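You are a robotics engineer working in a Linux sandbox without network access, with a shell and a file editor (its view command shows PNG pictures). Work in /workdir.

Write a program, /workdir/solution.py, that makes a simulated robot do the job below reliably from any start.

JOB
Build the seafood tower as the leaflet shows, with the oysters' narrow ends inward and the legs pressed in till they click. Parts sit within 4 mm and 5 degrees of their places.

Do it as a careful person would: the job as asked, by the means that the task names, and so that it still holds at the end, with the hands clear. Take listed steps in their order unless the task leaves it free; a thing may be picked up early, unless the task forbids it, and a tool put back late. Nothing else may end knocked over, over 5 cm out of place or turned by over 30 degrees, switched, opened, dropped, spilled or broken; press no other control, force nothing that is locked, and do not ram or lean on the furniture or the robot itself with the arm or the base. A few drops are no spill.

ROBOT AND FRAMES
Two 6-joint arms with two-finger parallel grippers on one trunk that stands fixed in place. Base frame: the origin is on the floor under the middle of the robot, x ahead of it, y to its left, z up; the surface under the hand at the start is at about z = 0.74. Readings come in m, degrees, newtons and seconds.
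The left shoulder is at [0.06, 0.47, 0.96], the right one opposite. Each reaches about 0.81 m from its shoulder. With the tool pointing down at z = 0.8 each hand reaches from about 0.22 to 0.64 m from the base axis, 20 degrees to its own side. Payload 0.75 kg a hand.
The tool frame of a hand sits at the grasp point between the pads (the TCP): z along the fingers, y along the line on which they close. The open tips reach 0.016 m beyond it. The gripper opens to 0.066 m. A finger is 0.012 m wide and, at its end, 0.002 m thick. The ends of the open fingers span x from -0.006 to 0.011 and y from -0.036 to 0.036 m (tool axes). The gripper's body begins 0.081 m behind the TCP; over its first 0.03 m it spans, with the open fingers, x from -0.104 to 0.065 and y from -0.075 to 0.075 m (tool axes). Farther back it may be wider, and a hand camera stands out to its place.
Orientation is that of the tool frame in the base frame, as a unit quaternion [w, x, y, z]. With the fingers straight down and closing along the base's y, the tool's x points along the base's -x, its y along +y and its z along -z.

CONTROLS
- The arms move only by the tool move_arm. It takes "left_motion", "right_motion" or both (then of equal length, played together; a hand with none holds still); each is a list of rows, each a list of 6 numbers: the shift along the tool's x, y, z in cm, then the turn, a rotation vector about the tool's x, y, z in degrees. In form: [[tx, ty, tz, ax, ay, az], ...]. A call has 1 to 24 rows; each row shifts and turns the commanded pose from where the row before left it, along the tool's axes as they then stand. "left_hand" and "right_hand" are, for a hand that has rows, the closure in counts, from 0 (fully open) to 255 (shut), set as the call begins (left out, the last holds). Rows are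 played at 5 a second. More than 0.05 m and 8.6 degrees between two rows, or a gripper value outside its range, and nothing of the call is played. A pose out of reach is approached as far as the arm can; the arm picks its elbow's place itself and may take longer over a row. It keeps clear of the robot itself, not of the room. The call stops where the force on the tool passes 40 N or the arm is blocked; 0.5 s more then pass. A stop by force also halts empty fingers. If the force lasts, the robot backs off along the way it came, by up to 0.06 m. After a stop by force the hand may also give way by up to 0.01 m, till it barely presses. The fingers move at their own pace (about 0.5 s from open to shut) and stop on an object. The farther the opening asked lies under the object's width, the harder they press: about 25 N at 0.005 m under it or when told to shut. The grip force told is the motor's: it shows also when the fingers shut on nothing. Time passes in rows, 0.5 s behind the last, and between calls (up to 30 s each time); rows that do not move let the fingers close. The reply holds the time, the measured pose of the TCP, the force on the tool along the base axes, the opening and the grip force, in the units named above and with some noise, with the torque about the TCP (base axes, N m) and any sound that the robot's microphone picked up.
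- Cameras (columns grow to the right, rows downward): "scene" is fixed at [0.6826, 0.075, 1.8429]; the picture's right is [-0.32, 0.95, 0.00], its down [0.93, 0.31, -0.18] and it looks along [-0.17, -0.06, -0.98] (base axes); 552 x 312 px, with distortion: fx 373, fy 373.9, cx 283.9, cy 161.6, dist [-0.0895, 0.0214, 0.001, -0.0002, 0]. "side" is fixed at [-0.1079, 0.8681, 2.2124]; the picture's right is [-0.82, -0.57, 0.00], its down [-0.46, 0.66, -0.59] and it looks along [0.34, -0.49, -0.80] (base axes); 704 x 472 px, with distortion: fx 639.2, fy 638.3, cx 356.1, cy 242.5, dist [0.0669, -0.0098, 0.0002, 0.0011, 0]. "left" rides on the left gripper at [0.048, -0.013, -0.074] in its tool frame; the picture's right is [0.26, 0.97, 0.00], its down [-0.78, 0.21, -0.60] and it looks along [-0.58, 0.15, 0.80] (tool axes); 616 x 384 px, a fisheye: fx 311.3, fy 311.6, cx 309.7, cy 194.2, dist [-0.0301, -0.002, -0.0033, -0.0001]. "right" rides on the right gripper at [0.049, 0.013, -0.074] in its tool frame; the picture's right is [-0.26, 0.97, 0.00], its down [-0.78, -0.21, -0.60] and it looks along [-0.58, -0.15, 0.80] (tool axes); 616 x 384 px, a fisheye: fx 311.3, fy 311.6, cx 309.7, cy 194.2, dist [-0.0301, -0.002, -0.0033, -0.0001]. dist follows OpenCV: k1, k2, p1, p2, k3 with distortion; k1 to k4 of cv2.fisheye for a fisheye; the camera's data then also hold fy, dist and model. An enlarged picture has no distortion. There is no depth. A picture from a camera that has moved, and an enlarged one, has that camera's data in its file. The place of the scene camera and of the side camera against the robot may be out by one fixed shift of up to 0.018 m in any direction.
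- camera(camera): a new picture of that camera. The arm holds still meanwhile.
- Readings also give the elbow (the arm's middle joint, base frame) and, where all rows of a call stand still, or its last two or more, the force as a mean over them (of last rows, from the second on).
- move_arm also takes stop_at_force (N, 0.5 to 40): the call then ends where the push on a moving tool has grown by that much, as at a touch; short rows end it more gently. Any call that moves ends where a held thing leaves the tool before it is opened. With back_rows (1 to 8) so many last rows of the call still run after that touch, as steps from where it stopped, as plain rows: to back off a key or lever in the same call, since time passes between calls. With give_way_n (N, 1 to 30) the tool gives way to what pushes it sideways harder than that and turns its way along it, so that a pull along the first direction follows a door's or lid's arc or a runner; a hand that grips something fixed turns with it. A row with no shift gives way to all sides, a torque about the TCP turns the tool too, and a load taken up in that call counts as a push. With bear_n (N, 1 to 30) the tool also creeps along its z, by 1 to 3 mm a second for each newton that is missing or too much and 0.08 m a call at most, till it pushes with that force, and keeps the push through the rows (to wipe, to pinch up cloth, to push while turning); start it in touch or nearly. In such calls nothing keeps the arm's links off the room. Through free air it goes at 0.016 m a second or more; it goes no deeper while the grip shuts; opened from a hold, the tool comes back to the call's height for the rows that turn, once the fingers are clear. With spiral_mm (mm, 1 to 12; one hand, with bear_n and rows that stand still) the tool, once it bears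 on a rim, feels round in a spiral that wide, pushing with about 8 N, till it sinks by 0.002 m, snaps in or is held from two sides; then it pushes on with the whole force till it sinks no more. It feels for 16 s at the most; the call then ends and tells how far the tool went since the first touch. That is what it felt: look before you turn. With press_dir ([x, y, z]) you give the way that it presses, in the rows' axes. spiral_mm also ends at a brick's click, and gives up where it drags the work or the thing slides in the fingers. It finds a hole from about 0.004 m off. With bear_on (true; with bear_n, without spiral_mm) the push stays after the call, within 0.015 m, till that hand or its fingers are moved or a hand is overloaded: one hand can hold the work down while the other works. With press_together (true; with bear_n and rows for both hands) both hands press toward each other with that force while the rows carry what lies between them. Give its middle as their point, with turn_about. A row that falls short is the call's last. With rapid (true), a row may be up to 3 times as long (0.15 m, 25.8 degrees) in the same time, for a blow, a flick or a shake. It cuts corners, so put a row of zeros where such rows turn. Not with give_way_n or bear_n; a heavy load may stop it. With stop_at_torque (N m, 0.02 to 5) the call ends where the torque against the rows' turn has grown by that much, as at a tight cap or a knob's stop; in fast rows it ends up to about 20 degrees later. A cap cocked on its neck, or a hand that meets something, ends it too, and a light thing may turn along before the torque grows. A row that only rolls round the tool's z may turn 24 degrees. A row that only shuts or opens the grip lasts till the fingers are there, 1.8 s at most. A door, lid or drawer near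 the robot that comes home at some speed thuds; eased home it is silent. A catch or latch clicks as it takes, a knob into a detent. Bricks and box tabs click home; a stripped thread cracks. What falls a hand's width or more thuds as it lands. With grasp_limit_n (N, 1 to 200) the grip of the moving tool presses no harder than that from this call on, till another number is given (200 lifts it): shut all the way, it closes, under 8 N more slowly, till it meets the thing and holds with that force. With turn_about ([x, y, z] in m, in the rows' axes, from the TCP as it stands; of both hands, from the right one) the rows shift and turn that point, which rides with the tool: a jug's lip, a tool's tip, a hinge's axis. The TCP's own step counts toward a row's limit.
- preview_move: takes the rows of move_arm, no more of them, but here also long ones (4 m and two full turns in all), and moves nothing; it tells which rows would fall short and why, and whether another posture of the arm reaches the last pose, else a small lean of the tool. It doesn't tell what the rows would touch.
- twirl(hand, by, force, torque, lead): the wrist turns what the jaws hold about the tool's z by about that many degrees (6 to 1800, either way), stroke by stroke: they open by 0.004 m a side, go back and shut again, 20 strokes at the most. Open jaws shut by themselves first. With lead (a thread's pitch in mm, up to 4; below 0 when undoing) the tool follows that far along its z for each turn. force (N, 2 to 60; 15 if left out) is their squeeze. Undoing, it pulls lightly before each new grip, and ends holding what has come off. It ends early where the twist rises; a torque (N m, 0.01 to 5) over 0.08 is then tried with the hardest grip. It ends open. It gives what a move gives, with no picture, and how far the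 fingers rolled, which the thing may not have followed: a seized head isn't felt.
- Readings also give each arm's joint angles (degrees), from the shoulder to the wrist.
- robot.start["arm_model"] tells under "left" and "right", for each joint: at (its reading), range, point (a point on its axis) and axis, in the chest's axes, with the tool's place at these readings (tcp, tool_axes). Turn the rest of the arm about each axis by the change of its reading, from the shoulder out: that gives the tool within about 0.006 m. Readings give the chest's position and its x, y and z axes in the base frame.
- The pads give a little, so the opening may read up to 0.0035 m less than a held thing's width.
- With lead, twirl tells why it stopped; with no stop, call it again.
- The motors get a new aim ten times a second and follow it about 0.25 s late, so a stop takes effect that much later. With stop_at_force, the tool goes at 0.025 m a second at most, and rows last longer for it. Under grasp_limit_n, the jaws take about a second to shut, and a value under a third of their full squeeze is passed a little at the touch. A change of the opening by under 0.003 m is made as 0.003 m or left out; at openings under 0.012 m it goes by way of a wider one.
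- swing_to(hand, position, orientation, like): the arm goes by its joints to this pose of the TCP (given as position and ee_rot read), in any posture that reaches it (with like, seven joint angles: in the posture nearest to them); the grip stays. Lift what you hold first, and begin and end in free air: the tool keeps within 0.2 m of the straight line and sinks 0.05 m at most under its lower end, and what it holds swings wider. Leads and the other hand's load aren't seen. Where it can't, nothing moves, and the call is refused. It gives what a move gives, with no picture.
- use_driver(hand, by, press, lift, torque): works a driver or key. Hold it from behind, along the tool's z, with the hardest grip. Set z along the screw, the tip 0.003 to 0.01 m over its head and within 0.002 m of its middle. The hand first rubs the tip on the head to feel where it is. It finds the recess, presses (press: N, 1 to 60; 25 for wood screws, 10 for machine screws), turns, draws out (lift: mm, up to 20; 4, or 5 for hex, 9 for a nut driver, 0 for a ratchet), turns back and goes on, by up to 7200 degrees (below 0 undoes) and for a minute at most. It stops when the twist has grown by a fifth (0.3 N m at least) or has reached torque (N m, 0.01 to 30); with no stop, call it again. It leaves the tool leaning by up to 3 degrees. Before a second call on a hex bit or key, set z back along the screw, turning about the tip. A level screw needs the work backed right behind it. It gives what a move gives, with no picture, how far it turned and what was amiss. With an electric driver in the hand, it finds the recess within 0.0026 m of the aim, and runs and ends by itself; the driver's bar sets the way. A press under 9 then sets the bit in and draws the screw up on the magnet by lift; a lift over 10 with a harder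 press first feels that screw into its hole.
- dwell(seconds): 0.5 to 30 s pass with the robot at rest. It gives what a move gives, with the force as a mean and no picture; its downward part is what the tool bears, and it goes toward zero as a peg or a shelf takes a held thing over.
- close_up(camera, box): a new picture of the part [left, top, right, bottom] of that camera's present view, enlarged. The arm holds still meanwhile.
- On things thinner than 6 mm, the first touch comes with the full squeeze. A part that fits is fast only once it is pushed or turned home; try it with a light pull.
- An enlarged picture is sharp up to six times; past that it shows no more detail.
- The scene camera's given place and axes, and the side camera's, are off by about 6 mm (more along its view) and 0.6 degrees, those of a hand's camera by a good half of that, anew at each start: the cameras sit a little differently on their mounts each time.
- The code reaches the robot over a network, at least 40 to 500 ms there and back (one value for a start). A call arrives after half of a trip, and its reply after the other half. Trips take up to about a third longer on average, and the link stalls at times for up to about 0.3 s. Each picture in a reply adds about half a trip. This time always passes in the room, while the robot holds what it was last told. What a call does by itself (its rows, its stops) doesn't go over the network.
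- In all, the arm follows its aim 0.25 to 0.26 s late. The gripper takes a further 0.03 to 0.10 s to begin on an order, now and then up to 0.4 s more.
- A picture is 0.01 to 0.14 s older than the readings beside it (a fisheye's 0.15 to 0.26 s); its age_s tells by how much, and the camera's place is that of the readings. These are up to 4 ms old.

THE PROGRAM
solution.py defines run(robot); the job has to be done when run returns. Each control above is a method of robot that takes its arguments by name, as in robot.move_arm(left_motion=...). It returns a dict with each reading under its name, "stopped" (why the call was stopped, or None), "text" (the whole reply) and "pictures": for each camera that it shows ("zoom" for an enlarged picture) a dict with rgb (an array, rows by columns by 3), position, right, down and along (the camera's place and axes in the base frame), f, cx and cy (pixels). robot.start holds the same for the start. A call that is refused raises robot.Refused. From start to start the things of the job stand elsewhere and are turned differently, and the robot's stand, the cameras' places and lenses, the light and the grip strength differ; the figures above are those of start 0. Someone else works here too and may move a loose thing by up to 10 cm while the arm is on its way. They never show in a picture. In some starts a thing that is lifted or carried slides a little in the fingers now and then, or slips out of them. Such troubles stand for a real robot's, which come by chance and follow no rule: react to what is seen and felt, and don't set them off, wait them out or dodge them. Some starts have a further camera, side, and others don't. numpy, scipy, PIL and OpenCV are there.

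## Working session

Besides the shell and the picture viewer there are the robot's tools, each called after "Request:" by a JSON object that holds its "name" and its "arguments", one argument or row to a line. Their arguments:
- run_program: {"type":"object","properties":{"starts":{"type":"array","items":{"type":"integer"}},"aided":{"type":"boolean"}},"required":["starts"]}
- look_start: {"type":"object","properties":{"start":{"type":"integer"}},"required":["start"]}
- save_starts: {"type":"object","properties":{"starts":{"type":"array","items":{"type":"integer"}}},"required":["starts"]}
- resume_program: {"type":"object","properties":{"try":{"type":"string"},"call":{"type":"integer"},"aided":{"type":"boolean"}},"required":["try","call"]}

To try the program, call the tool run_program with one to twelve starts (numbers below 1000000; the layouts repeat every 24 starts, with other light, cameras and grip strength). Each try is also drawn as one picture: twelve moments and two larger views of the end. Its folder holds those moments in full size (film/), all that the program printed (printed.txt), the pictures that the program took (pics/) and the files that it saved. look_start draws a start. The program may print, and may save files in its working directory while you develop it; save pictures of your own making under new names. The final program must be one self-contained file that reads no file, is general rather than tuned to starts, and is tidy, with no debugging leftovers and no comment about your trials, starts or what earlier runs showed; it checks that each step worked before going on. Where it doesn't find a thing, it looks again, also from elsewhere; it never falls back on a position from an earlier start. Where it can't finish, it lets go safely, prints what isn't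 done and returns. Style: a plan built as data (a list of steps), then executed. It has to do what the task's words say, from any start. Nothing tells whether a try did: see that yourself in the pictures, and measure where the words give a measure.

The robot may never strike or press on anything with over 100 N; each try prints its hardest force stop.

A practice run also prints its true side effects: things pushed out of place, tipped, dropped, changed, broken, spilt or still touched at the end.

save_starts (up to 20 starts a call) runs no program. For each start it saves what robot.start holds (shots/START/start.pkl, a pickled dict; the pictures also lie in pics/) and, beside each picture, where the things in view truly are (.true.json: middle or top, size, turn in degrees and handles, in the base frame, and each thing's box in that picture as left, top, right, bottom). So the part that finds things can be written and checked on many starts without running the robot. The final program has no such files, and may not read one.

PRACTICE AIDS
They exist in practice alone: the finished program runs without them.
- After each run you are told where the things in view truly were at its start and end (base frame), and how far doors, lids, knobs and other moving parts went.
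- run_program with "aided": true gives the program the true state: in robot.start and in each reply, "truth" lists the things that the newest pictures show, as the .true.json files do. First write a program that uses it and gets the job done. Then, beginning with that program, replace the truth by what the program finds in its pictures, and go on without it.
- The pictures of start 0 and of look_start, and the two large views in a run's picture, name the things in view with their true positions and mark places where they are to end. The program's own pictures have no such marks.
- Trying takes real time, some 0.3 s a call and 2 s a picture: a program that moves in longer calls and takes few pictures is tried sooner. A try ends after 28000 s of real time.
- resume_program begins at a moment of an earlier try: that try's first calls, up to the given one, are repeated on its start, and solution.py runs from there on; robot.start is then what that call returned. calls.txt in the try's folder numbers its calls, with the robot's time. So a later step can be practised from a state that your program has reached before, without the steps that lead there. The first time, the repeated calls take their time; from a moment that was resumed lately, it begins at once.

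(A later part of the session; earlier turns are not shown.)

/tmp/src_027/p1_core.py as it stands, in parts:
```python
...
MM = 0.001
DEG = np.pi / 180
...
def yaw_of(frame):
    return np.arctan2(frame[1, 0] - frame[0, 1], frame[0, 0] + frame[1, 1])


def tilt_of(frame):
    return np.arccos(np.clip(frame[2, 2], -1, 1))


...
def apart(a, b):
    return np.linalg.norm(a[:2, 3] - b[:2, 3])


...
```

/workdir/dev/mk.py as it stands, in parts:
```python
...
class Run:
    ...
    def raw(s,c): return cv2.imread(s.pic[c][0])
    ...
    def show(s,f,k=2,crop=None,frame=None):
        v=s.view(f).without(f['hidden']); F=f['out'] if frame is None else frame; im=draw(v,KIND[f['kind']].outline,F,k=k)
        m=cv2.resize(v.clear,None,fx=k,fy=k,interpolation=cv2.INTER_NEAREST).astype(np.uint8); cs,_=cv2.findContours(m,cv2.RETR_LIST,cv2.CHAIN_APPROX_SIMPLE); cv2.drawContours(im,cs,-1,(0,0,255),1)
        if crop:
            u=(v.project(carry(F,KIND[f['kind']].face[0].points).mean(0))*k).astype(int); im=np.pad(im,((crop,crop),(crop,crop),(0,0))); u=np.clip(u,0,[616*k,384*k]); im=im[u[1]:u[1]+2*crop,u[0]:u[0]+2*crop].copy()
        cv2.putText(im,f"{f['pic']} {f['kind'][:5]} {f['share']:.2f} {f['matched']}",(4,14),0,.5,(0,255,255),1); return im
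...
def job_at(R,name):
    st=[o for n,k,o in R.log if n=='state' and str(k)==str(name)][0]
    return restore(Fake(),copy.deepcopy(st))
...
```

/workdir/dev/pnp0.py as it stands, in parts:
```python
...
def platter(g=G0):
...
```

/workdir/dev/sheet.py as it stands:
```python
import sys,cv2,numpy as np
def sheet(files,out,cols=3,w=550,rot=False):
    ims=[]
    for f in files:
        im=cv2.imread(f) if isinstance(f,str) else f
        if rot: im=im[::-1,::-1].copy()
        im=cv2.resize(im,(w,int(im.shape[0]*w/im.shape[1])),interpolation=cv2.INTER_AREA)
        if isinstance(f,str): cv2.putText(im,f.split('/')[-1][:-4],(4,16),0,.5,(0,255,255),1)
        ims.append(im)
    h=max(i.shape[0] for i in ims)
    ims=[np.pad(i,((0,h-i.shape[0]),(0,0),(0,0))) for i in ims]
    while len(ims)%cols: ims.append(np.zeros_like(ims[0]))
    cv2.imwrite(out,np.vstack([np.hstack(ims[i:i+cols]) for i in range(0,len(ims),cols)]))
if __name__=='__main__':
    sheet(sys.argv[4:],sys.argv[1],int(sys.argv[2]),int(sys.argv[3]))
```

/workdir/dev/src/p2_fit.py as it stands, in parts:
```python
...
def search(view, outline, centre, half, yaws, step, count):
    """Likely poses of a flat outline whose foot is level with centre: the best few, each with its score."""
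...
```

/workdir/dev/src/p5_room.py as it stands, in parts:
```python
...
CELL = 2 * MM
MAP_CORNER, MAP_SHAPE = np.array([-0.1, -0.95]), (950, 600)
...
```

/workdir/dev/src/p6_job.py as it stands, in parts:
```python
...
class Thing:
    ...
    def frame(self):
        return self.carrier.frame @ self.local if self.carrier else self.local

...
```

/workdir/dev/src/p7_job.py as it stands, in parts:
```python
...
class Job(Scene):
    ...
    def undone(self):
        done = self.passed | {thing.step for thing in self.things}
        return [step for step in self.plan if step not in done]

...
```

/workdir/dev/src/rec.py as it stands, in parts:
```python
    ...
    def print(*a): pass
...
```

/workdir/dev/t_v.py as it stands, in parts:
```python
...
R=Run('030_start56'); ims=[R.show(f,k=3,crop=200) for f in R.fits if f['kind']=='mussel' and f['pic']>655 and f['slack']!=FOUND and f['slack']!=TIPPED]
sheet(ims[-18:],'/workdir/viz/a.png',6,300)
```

View /workdir/runs/032_start80/film.png

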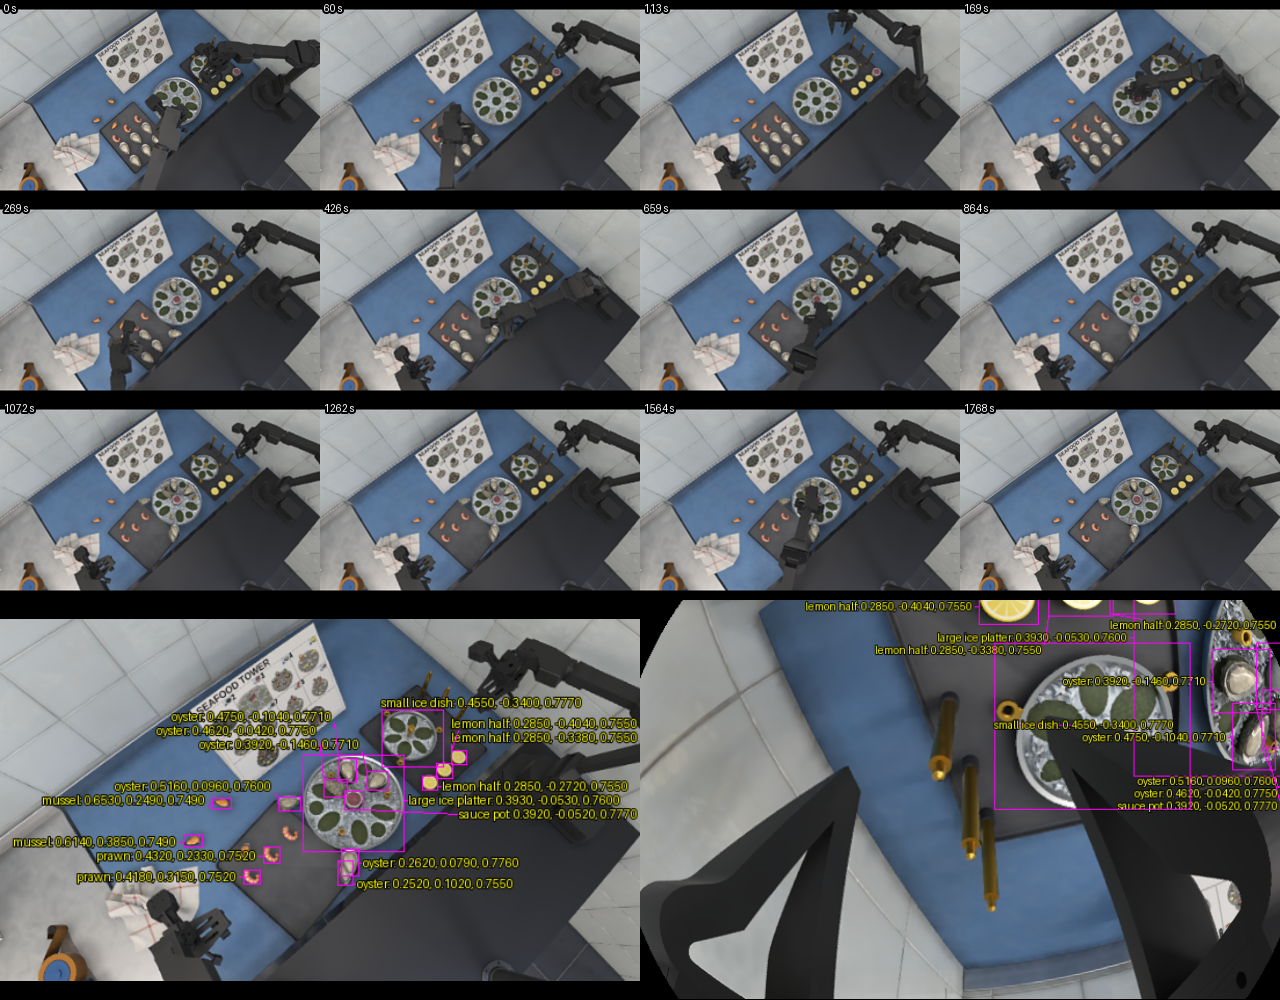

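```bash
cd /workdir/dev; cat > t_a.py <<'E'
from mk import *
R=Run('032_start80')
print([c for c in R.pic if 98<c<170])
ims=[]
for c in [c for c in R.pic if 100<c<166][:16]:
    im=R.raw(c).copy(); cv2.putText(im,str(c),(5,25),0,.9,(0,255,255),2); ims.append(cv2.resize(im,None,fx=.75,fy=.75))
cv2.imwrite('/workdir/viz/a.png',np.vstack([np.hstack((ims+[0*ims[0]]*4)[i:i+4]) for i in range(0,len(ims),4)]))
E
OMP_NUM_THREADS=1 python t_a.py; awk '$1>=103 && $1<=154' ../runs/032_start80/notes.txt | grep -v "fit oyster 0.[0-4]" | cut -c1-220 | head -70
```

```text
[103, 105, 107, 118, 120, 122, 125, 128, 132, 140, 142, 148, 156, 168]
103 hop False 97.06 [0.27 0.08 0.74]
105   fit oyster 0.65 39 [-0.85  1.   -3.57] [ 0.83 -0.64  1.83]
105   fit oyster 0.50 29 [-4.28  3.35  0.53] [1.62 2.82 0.4 ]
105   fit oyster 0.53 36 [ 0.82  0.3  -0.71] [ 1.55 -5.92  1.53]
105   fit oyster 0.52 33 [-2.74 -0.73 -0.9 ] [-3.17  1.01  6.82]
105   fit oyster 0.69 44 [-3.01 -0.61 -0.74] [-0.99  1.92  0.03]
105   fit oyster 0.53 32 [ 0.45 -1.1  -0.13] [ 1.08 -2.11 -2.52]
105 held [ 8.85 -0.57 -8.43] [ -0.86 -23.07  -0.19]
105 hop False 96.24 [0.27 0.08 0.74]
107   fit oyster 0.59 36 [-0.03 -0.36 -0.64] [-1.17 -0.87 -1.01]
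107 held [-0.03 -0.36 -0.64] [-1.17 -0.87 -1.01]
107 hop False 87.09 [0.27 0.08 0.74]
111 place 1.14 [ 0.34 -0.9   1.92] 2.30
113 STATE 113
113 plan oyster right -10 0 8.50 17.00
125 TROUBLE the oyster was not where it had been
125 STATE 125
125 plan oyster right -20 0 13.00 26.00
128 TROUBLE the oyster was not where it had been
128 STATE 128
128 plan oyster left 0 0 31.00 111.44
132   fit oyster 0.84 77 [-0.92 -0.68  0.06] [ 0.02 -0.11 -0.41]
132   fit oyster 0.85 77 [ 0.41  0.19 -0.48] [ 0.48 -1.27 -0.11]
136 pick 1.53 [-0.74  1.32 -0.2 ] -0.60
138 gap 42.40
140   fit oyster 0.86 70 [-0.47  1.48  0.14] [ 0.3  -0.07  0.33]
140 held [-0.47  1.48  0.14] [ 0.3  -0.07  0.33]
140 hop False 89.89 [0.27 0.08 0.74]
142   fit oyster 0.83 60 [0.35 0.52 4.68] [-0.    1.07 -2.35]
142 held [0.35 0.52 4.68] [-0.    1.07 -2.35]
142 hop False 78.70 [0.27 0.08 0.74]
145   >> stopped in row 5 (left hand): the force on the tool passed its limit at 49 N (the readings are from after the stop); the commanded pose is now the measured one
145 TROUBLE the left arm stopped in row 5 (left hand): the force on the tool passed its limit at 49 N (the readings are from after the stop); the commanded pose is now the measured one
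146 STATE 146
146 hop False 78.73 [0.27 0.08 0.74]
148   fit oyster 0.83 57 [ 0.51 -1.3   1.79] [-3.46  2.79 -0.95]
148 held [ 0.51 -1.3   1.79] [-3.46  2.79 -0.95]
148 hop False 84.80 [0.27 0.08 0.74]
151   >> left hand out of reach, approached as far as the arm can: row 4 (row 4: the arm would meet the robot's body; short by 0.003 m and 0.0 degrees)
151 TROUBLE the left arm would meet the robot's body
152 STATE 152
152 hop False 98.95 [0.27 0.08 0.74]
153   >> stopped in row 12 (left hand): the force on the tool passed its limit at 47 N (the readings are from after the stop); the commanded pose is now the measured one
153 TROUBLE the left arm stopped in row 12 (left hand): the force on the tool passed its limit at 47 N (the readings are from after the stop); the commanded pose is now the measured one
154 STATE 154
154 hop False 90.32 [0.27 0.08 0.74]
```

View /workdir/viz/a.png

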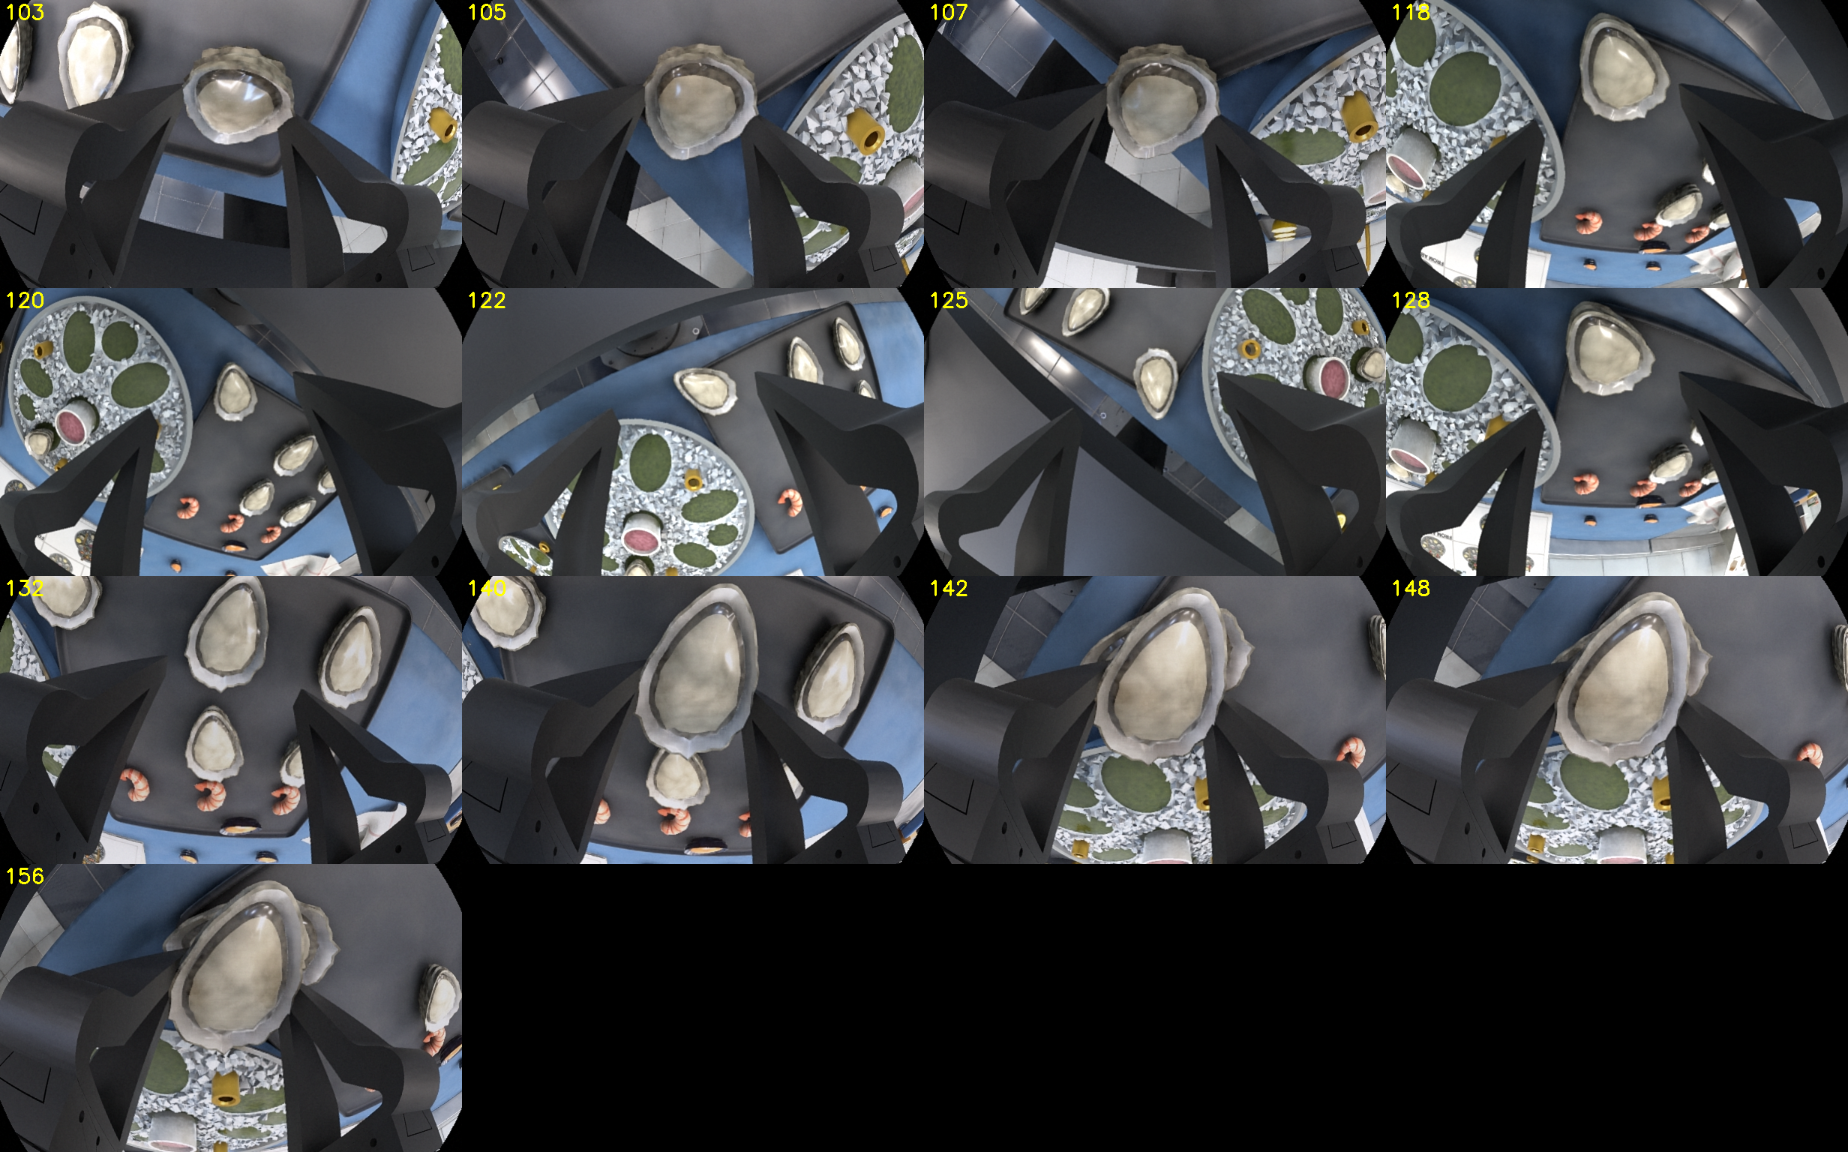

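```bash
cd /workdir; for s in 71 72 73 74 76; do echo "== $s"; n=$(grep -m1 DROP runs/032_start$s/notes.txt | cut -d' ' -f1); awk -v n=$n '$1>=n' runs/032_start$s/notes.txt | grep "TROUBLE\|hunt\|near\|plan\|DROP\|roll" | uniq | cut -c1-130 | tail -24; done
```

```text
== 71
583 plan prawn left -10 0 2.50 122.79
601 plan prawn right 32 0 27.42 50.37
624 plan prawn left 0 0 3.11 113.61
649 plan prawn right 30 0 26.53 40.03
673 plan right prawn upside down left 35 90.00 tilt 55.15 [377.89  92.12 816.  ] 38.67 109.34
687 plan right prawn upside down left 35 90.00 tilt 55.06 [377.89  92.13 816.  ] 0 90.11
695 plan prawn left 0 0 0.00 89.04
715 plan prawn left -20 0 7.00 19.04
742 plan mussel left 42 0 82.01 289.81
760 DROP mussel 86.25
760 TROUBLE injected drop
771 hunt mussel on its side [531.41 -13.53 760.9 ]
774   near mussel on its side 0.77 0.58 0.25
774   near mussel on its side 0.75 0.71 0.29
774   near mussel upside down 0.74 0.78 0.19
774   near mussel upside down 0.70 0.65 0.90
774   near mussel on its side 0.65 0.55 0.98
774 hunt mussel [660.64  52.8  743.  ]
776   near mussel 0.75 0.67 1.00
776   near mussel on its side 0.68 0.75 1.00
776   near mussel upside down 0.66 0.60 1.00
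776   near mussel 0.66 1.00 1.00
776   near mussel on its side 0.64 0.42 1.00
776 TROUBLE there is no way to move the mussel
== 72
759 hunt mussel on its side [272.17  49.22 743.  ]
761   near mussel upside down 0.82 0.50 1.00
761   near mussel upside down 0.79 0.48 1.00
761   near mussel on its side 0.78 0.54 1.00
761   near mussel on its side 0.78 0.56 1.00
761   near mussel on its side 0.77 0.35 1.00
761 hunt mussel upside down [288.17 100.22 743.  ]
763   near mussel on its side 0.80 0.40 1.00
763   near mussel upside down 0.80 0.42 1.00
763   near mussel on its side 0.79 0.38 0.94
763   near mussel upside down 0.78 0.46 0.81
763   near mussel upside down 0.75 0.44 1.00
763 hunt mussel upside down [297.17 -50.78 743.  ]
765   near mussel on its side 0.82 0.50 1.00
765   near mussel upside down 0.81 0.50 1.00
765   near mussel on its side 0.80 0.70 0.83
765   near mussel on its side 0.78 0.63 0.79
765   near mussel upside down 0.77 0.45 0.88
765 plan mussel left 5 0 4.65 116.45
787 plan mussel right -32 0 15.44 40.80
816 roll 0.05 1.00 1.00 [-0.09  0.55  0.83]
816 plan mussel left 45 0 94.53 212.53
843 roll 0.53 1.00 1.00 [ 0.27 -0.58  0.77]
843 TROUBLE there is no way to turn the mussel on its side
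== 73
540 DROP prawn 54.86
540 TROUBLE injected drop
545 TROUBLE there is no way to move the prawn
== 74
925 plan right mussel on its side left -30 -40.00 tilt 13.12 [284.    85.53 763.51] 13.88 21.01
937 TROUBLE the fingers did not get round the mussel on its side
937 plan right mussel on its side left 5 55.00 tilt 23.65 [586.06  66.44 765.96] 16.00 22.00
948 TROUBLE the fingers did not get round the mussel on its side
948 plan right mussel on its side left 45 25.00 tilt 13.12 [286.38  87.36 767.52] 27.00 22.83
958 TROUBLE the fingers did not get round the mussel on its side
958 plan right mussel on its side left -5 60.00 tilt 28.78 [586.45  65.76 768.62] 8.54 23.37
968 TROUBLE the fingers did not get round the mussel on its side
968 plan right mussel on its side left 35 50.00 tilt 0.00 [565.97  88.12 766.56] 32.50 24.47
978 TROUBLE the fingers did not get round the mussel on its side
978 plan right mussel on its side left -40 -15.00 tilt 28.78 [287.46  84.54 765.36] 25.45 26.14
989 TROUBLE the fingers did not get round the mussel on its side
989 plan right mussel on its side left 25 55.00 tilt 0.00 [566.2   87.26 765.96] 40.00 26.19
1001 TROUBLE the fingers did not get round the mussel on its side
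1001 plan right mussel on its side left 25 55.00 tilt 0.00 [566.2   87.26 765.96] 40.00 26.19
1011 TROUBLE the fingers did not get round the mussel on its side
1011 plan right mussel on its side left -20 -45.00 tilt 18.46 [284.85  84.81 764.56] 22.00 26.48
1022 TROUBLE the fingers did not get round the mussel on its side
1022 plan right mussel on its side left 15 55.00 tilt 13.25 [584.64  67.6  765.96] 34.50 26.51
1033 TROUBLE the fingers did not get round the mussel on its side
1033 plan right mussel on its side left 15 55.00 tilt 13.25 [584.64  67.6  765.96] 34.50 26.51
1043 TROUBLE the fingers did not get round the mussel on its side
1043 plan right mussel on its side left 25 55.00 tilt 0.00 [566.19  87.28 765.96] 40.00 26.74
1053 TROUBLE the fingers did not get round the mussel on its side
== 76
748   near mussel upside down 0.71 0.67 1.00
748   near mussel on its side 0.67 0.52 1.00
748   near mussel upside down 0.61 0.54 1.00
748 hunt mussel on its side [588.61 230.16 743.  ]
750   near mussel on its side 0.77 0.75 1.00
750   near mussel leaning 0.74 0.56 1.00
750   near mussel upside down 0.72 0.69 1.00
750   near mussel on its side 0.72 0.56 1.00
750 plan mussel left -30 0 79.93 242.79
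761 TROUBLE the left arm stopped in row 8 (left hand): the held thing left the tool; the commanded pose is now the measured one
770 hunt mussel on its side [523.97  80.99 743.  ]
772   near mussel on its side 0.66 0.61 0.92
772   near mussel on its side 0.65 0.62 0.81
772   near mussel on its side 0.65 0.54 0.96
772   near mussel on its side 0.65 0.62 0.94
772   near mussel upside down 0.64 0.53 0.83
772 hunt mussel on its side [699.97 304.99 743.  ]
774   near mussel on its side 1.00 0.69 1.00
774   near mussel upside down 0.87 0.56 1.00
774   near mussel on its side 0.72 0.52 1.00
774   near mussel upside down 0.72 0.48 1.00
774 plan right mussel on its side left 15 55.00 tilt 13.12 [293.86 116.77 765.96] 35.50 23.84
786 TROUBLE the fingers did not get round the mussel on its side
786 TROUBLE there is no way to turn the mussel on its side
```

```bash
cd /workdir/dev; cat > t_b.py <<'E'
from mk import *
ims=[]
for name in sys.argv[1:]:
    R=Run(name); st=[(k,o) for n,k,o in R.log if n=='state' and 'arms' in o][-1]; job=job_at(R,st[0])
    print('==',name,'platter',job.platter.frame[:3,3]/MM)
    kind=job.undone()[0].kind if job.undone() else None
    T=[o for n,k,o in R.log if n=='state' and k=='truth']
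    if T:
        T=T[0]['truth']; T=T['things'] if isinstance(T,dict) else T
        for t in T:
            if kind and t['name']==kind.name and t['centre'][2]<.88: print('   true',t['name'],np.array(t['centre'])/MM,t['yaw'],t['tilt'])
    for t in job.things:
        if t.kind.proper is kind and not t.step:
            print('   have',t.kind.name,t.frame[:3,3]/MM,round(yaw_of(t.frame)/DEG),round(tilt_of(t.frame)/DEG),t.carrier and getattr(t.carrier,'kind',t.carrier))
            fs=[f for f in R.fits if f['kind']==t.kind.name and apart(f['out'],t.frame)<.012]
            if fs:
                f=max(fs,key=lambda f:(f['pic'],f['matched'])); im=R.show(f,k=2,crop=190,frame=t.frame); cv2.putText(im,name[-2:],(4,40),0,.7,(0,255,255),2); ims.append(im)
cv2.imwrite('/workdir/viz/a.png',np.vstack([np.hstack((ims+[0*ims[0]]*5)[i:i+5]) for i in range(0,len(ims),5)]))
E
OMP_NUM_THREADS=1 python t_b.py 032_start{71,72,73,74,76,77,78,79,82}
```

```text
== 032_start71 platter [501.41 -54.53 740.9 ]
   true mussel [751. 265. 749.] -86.0 0
   true mussel [670. 372. 753.] -6.0 0
   have mussel [744.12 263.96 743.64] -85 0 None
   have mussel [663.23 369.94 743.16] -8 0 None
   have mussel [657.9   49.91 743.57] 5 9 None
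== 032_start72 platter [542.16 -56.32 740.02]
   have mussel on its side [259.84 -80.2  742.86] 45 0 None
== 032_start73 platter [ 377.13 -155.95  739.72]
   true prawn [466. 254. 752.] 5.0 0
   true prawn [213.   2. 748.] -119.0 0
   have prawn [457.02 245.57 743.42] 7 0 None
   have prawn [204.46  -1.54 742.44] -121 0 None
== 032_start74 platter [420.8  -49.92 740.6 ]
   have mussel on its side [225.9  265.35 744.39] -90 0 None
== 032_start76 platter [444.35 -50.45 740.5 ]
   true mussel [563. 226. 755.] 3.0 63
   true mussel [716. 137. 749.] -65.0 180
   have mussel on its side [214.66  81.66 743.01] -89 0 None
   have mussel on its side [569.32 234.93 743.71] -167 0 None
   have mussel on its side [697.26 307.45 742.34] -177 0 None
== 032_start77 platter [413.44 -55.31 739.43]
   true mussel [822. 236. 749.] 99.0 180
   true mussel [280.  56. 752.] 164.0 83
   have mussel upside down [813.75 236.45 742.6 ] 98 0 None
   have mussel on its side [263.71  58.55 742.1 ] 166 0 None
== 032_start78 platter [450.32 -63.35 740.24]
   true prawn [499. 346. 752.] 7.0 0
   true prawn [501. 262. 752.] -4.0 0
   have prawn [523.31 259.05 743.56] -3 0 None
   have prawn [523.65 342.47 743.48] 6 0 None
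   have prawn [491.56  91.63 742.79] -37 0 None
== 032_start79 platter [442.17 -43.41 739.94]
   true mussel [660. 371. 749.] 141.0 180
   true mussel [490. 320. 755.] -121.0 63
   have mussel upside down [674.33 368.01 742.68] 143 0 None
   have mussel on its side [ 197.72 -148.64  742.8 ] -92 0 None
== 032_start82 platter [373.33 -62.79 739.93]
   true mussel [744. 279. 752.] -56.0 83
   have mussel on its side [744.36 260.81 741.  ] -52 0 None
```

View /workdir/viz/a.png

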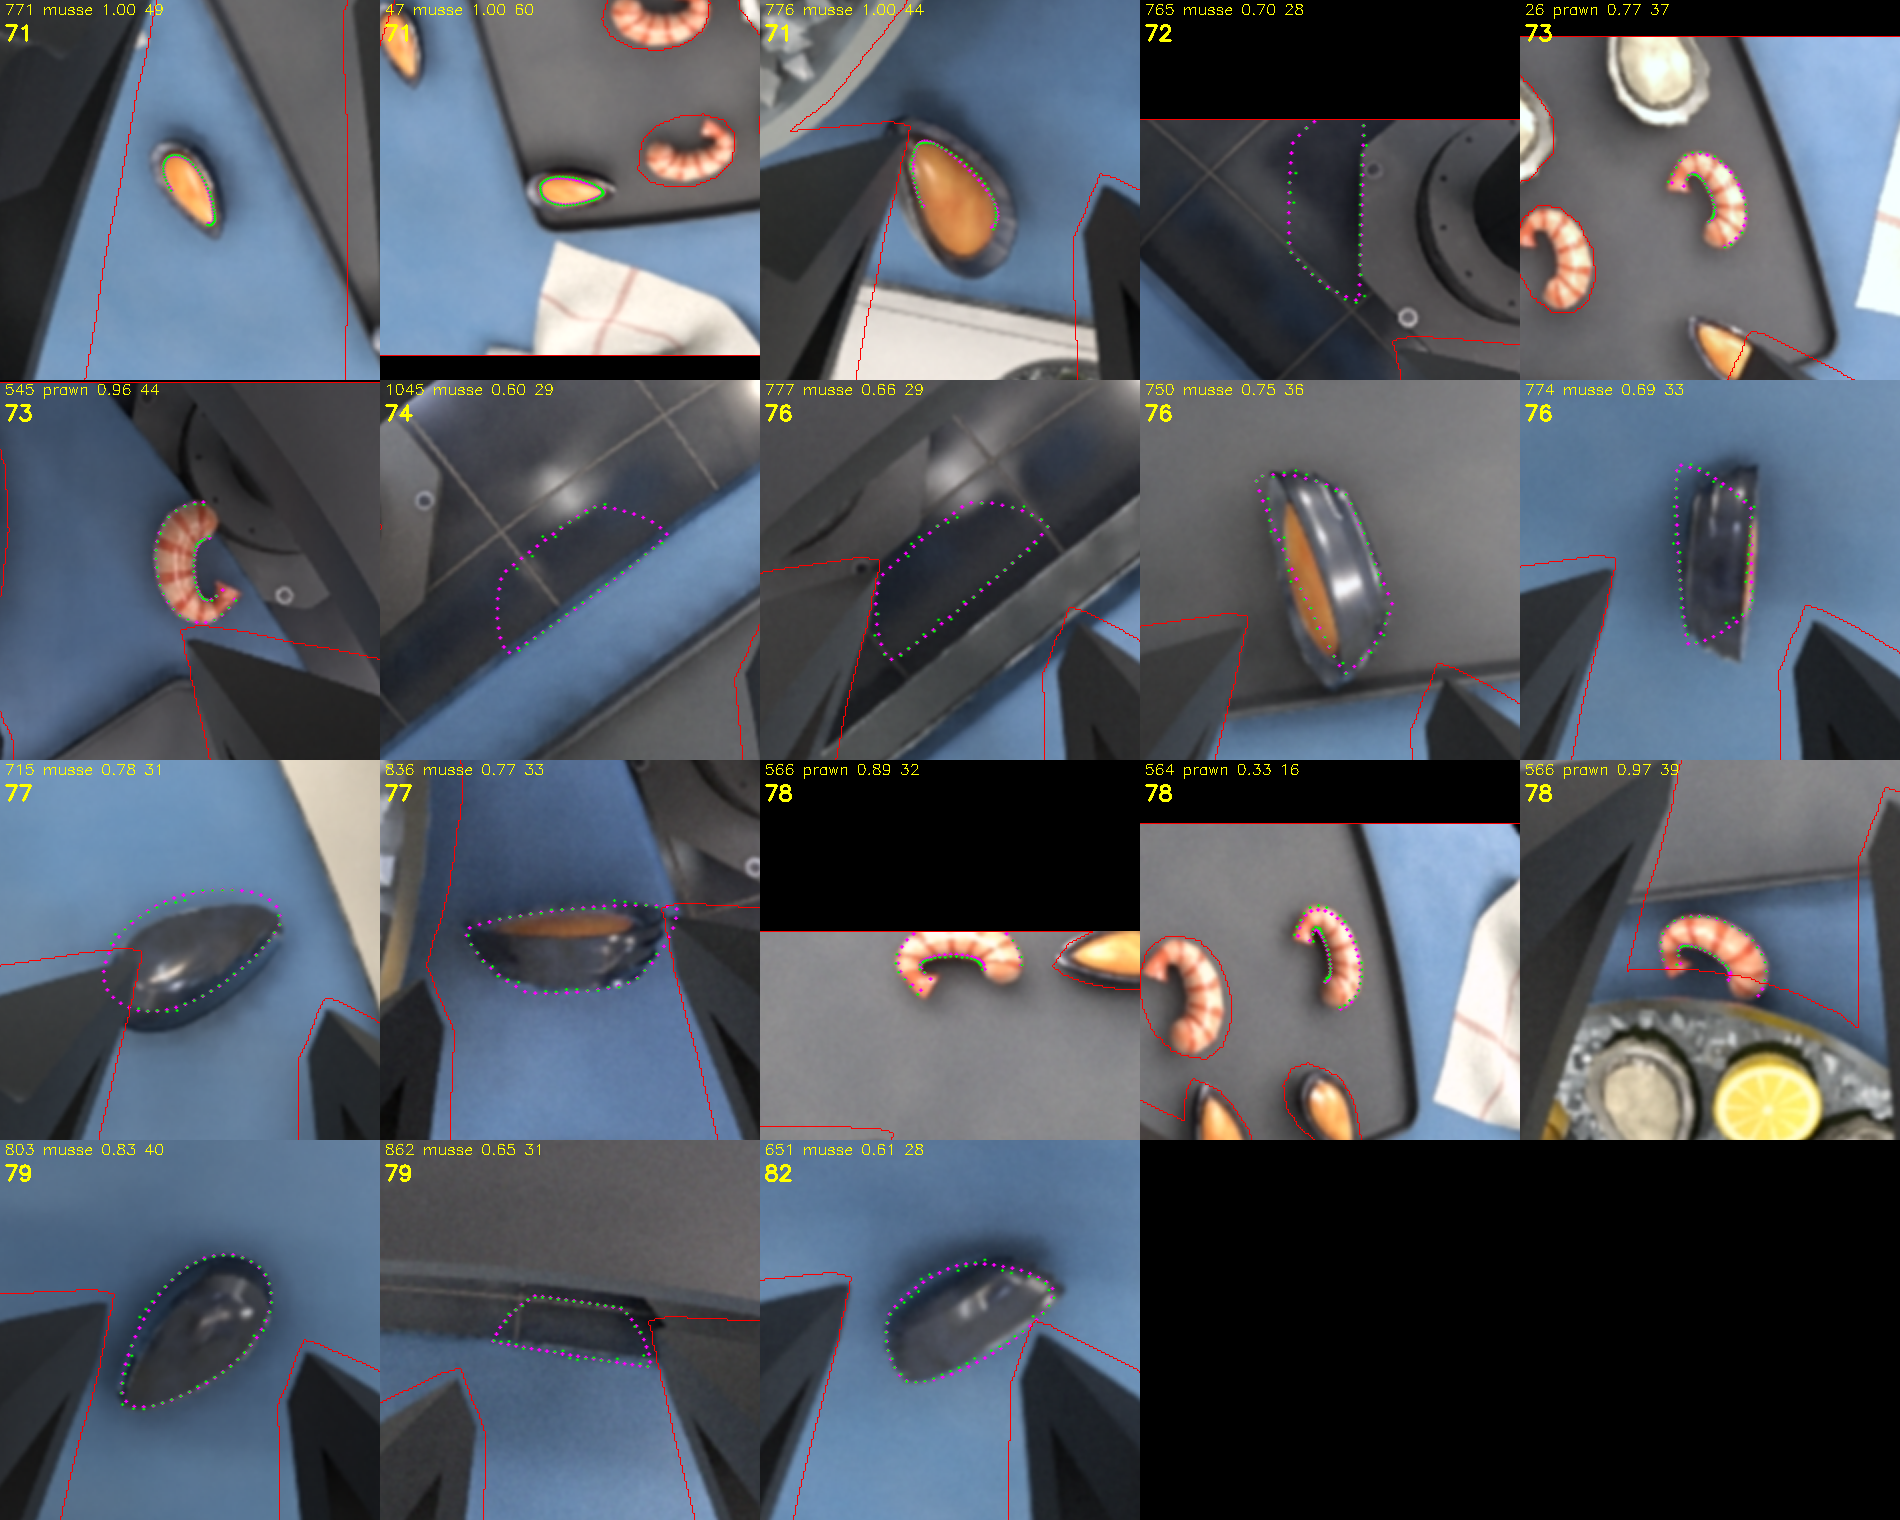

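```bash
cd /workdir; ls runs | cut -c1-3 | uniq -c | tail -18 | tr '\n' ' '; echo; cat > dev/t_c.py <<'E'
from mk import *
import re
for d in sorted(glob.glob('/workdir/runs/0[123]*')):
    try: L=open(d+'/notes.txt').read().split('\n')
    except: continue
    if int(d.split('/')[-1][:3])<18 or d.split('/')[-1][:3] in('027','029','031'): continue
    plan=''; 
    for l in L:
        if ' plan ' in l: plan=l
        if 'DROP' in l: break
        if 'TROUBLE' in l and ('left the tool' in l or 'slipped out' in l):
            c=int(l.split()[0]); R=Run(d.split('/')[-1]); 
            cc=max(i for i in R.calls if i<=c and R.calls[i][0]=='move_arm'); n,k,o=R.calls[cc]; h='left' if 'left_motion' in k else 'right'
            print(d[-11:],plan[:40],'|',c,l.split('TROUBLE')[1][:38],np.array(o[h+'_position'])/MM,'done' if not re.search('not done|stopping',open(d+'/printed.txt').read()) else 'FAIL')
E
cd dev; OMP_NUM_THREADS=1 python t_c.py
```

```text
      1 015       1 016       1 017       1 018       1 019       1 020       1 021       1 022       2 023       4 024      12 025      12 026       1 027       8 028       6 029       1 030       1 031      12 032 
/022_start9 322 plan mussel right 5 0 7.00 14.00 | 331  the right arm stopped in row 4 (right [429.3 -99.9 923.9] done
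/023_start0 537 plan prawn left 20 -5 29.43 58.31 | 547  the left arm stopped in row 3 (left h [551.6 266.5 781.9] done
/023_start0 574 plan prawn left 20 -10 46.15 86.34 | 584  the left arm stopped in row 4 (left h [552.1 253.3 794.3] done
/023_start0 588 plan prawn left -20 5 28.16 69.10 | 600  the left arm stopped in row 5 (left h [543.5 248.3 795.1] done
024_start26 174 plan oyster left 5 -10 21.00 74.96 | 186  the left arm stopped in row 7 (left h [329.9 257.1 798. ] FAIL
024_start26 191 plan oyster left 5 -10 21.00 74.96 | 201  the left arm stopped in row 7 (left h [344.4 248.2 798. ] FAIL
024_start26 275 plan oyster right 0 0 6.00 12.00 | 288  the right arm stopped in row 4 (right [334.5   8.3 803. ] FAIL
024_start26 524 plan small dish right 5 0 1.00 2.00 | 535  the right arm stopped in row 5 (right [ 488.7 -334.5  959.1] FAIL
024_start26 854 plan mussel left -35 0 17.50 44.31 | 866  the left arm stopped in row 7 (left h [567.1 252.2 969.7] FAIL
025_start52 294 plan oyster right 0 0 6.00 12.00 | 306  the right arm stopped in row 5 (right [346.6  -3.  807.6] FAIL
025_start52 310 plan oyster right 0 0 31.00 37.00 | 319  the right arm stopped in row 5 (right [354.7  -5.5 809.4] FAIL
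025_start52 920 plan mussel right 0 0 6.00 12.00 | 930  the right arm stopped in row 5 (right [376.4 -51.1 927.1] FAIL
025_start53 134 plan oyster right -5 0 7.00 14.00 | 143  the right arm stopped in row 4 (right [350.8 -16.6 802.3] FAIL
025_start53 361 plan oyster left -32 0 25.04 40.48 | 369  the left arm stopped in row 6 (left h [354.7 342.2 801.6] FAIL
025_start55 661 plan mussel left -38 0 20.46 47.89 | 675  the left arm stopped in row 11 (left  [525.9 217.5 973.2] FAIL
025_start58 558 plan mussel left 15 0 13.42 113.62 | 569  the left arm stopped in row 9 (left h [626.3 220.2 784.2] done
025_start64 87 plan oyster right 5 0 7.00 14.00 | 99  the right arm stopped in row 6 (right [ 500.1 -105.9  803.8] FAIL
025_start64 103 plan oyster right -10 0 8.50 17.00 | 113  the right arm stopped in row 6 (right [ 507.  -111.6  810.7] FAIL
026_start54 658 plan mussel right -15 0 10.63 15.15 | 668  the right arm stopped in row 5 (right [457.  -11.  929.5] done
026_start56 558 plan prawn left -5 0 3.77 4.77 | 571  the left arm stopped in row 8 (left h [448.3 354.2 948.5] FAIL
026_start57 539 plan mussel left -30 0 13.50 36.99 | 550  the left arm stopped in row 9 (left h [548.7 194.7 985.8] FAIL
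026_start69 630 plan prawn left -20 0 19.06 28.45 | 641  the left arm stopped in row 5 (left h [567.3 348.7 800.1] done
030_start56 558 plan prawn left -5 0 3.77 4.77 | 571  the left arm stopped in row 6 (left h [450.5 355.3 935.6] done
032_start79 231 plan oyster left 10 0 2.50 5.00 | 243  the left arm stopped in row 8 (left h [306.5 333.3 837.2] FAIL
032_start80 187 plan oyster left -45 5 42.38 88.66 | 200  the left arm stopped in row 3 (left h [413.2 -73.1 850.4] FAIL
032_start80 213 plan oyster right -10 10 85.25 123.7 | 226  the oyster has slipped out of the fin [256.7 133.2 807.8] FAIL
032_start82 78 plan oyster left 35 0 17.50 49.06 | 90  the left arm stopped in row 8 (left h [367.3 167.5 796.4] FAIL
```

```bash
cd /workdir/dev; cat > t_d.py <<'E'
from mk import *
ims=[]
for name in sorted(glob.glob('/workdir/runs/032*')):
    name=name.split('/')[-1]; R=Run(name); job=job_at(R,'ready'); b=job.bare
    cnt=b.sum(0); x=MAP_CORNER[0]+np.arange(len(cnt))*CELL; f=x[np.argmax(cnt>0.5*cnt.max())]
    print(name,job.platter.frame[:2,3]/MM,'front',round(f/MM),[round(x[np.argmax(cnt>k)]/MM) for k in (5,20,50,100)],cnt.max())
    im=(b[250:700,100:500]*255).astype(np.uint8); im=cv2.cvtColor(im,8); c=round((f+.1)/CELL)-100; im[:,c]=(0,0,255); ims.append(im)
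cv2.imwrite('/workdir/viz/a.png',cv2.resize(np.vstack([np.hstack(ims[i:i+6]) for i in (0,6)]),None,fx=.6,fy=.6,interpolation=cv2.INTER_AREA))
E
OMP_NUM_THREADS=1 python t_d.py
```

```text
032_start71 [501.96 -54.48] front 338 [302, 328, 330, 338] 321
032_start72 [542.15 -56.27] front 310 [308, 310, 310, 310] 321
032_start73 [ 377.57 -155.21] front 192 [190, 190, 190, 192] 321
032_start74 [421.22 -49.41] front 242 [176, 240, 240, 242] 321
032_start75 [398.67 -59.24] front 218 [214, 216, 216, 218] 321
032_start76 [443.57 -50.52] front 258 [258, 258, 258, 258] 321
032_start77 [413.54 -53.56] front 236 [234, 234, 234, 234] 321
032_start78 [450.46 -63.17] front 270 [266, 268, 268, 268] 321
032_start79 [442.9  -42.63] front 206 [204, 204, 206, 206] 321
032_start80 [409.15 -59.71] front 216 [170, 214, 216, 216] 321
032_start81 [410.04 -53.74] front 212 [208, 210, 210, 212] 321
032_start82 [373.85 -63.44] front 198 [196, 196, 196, 198] 321
```

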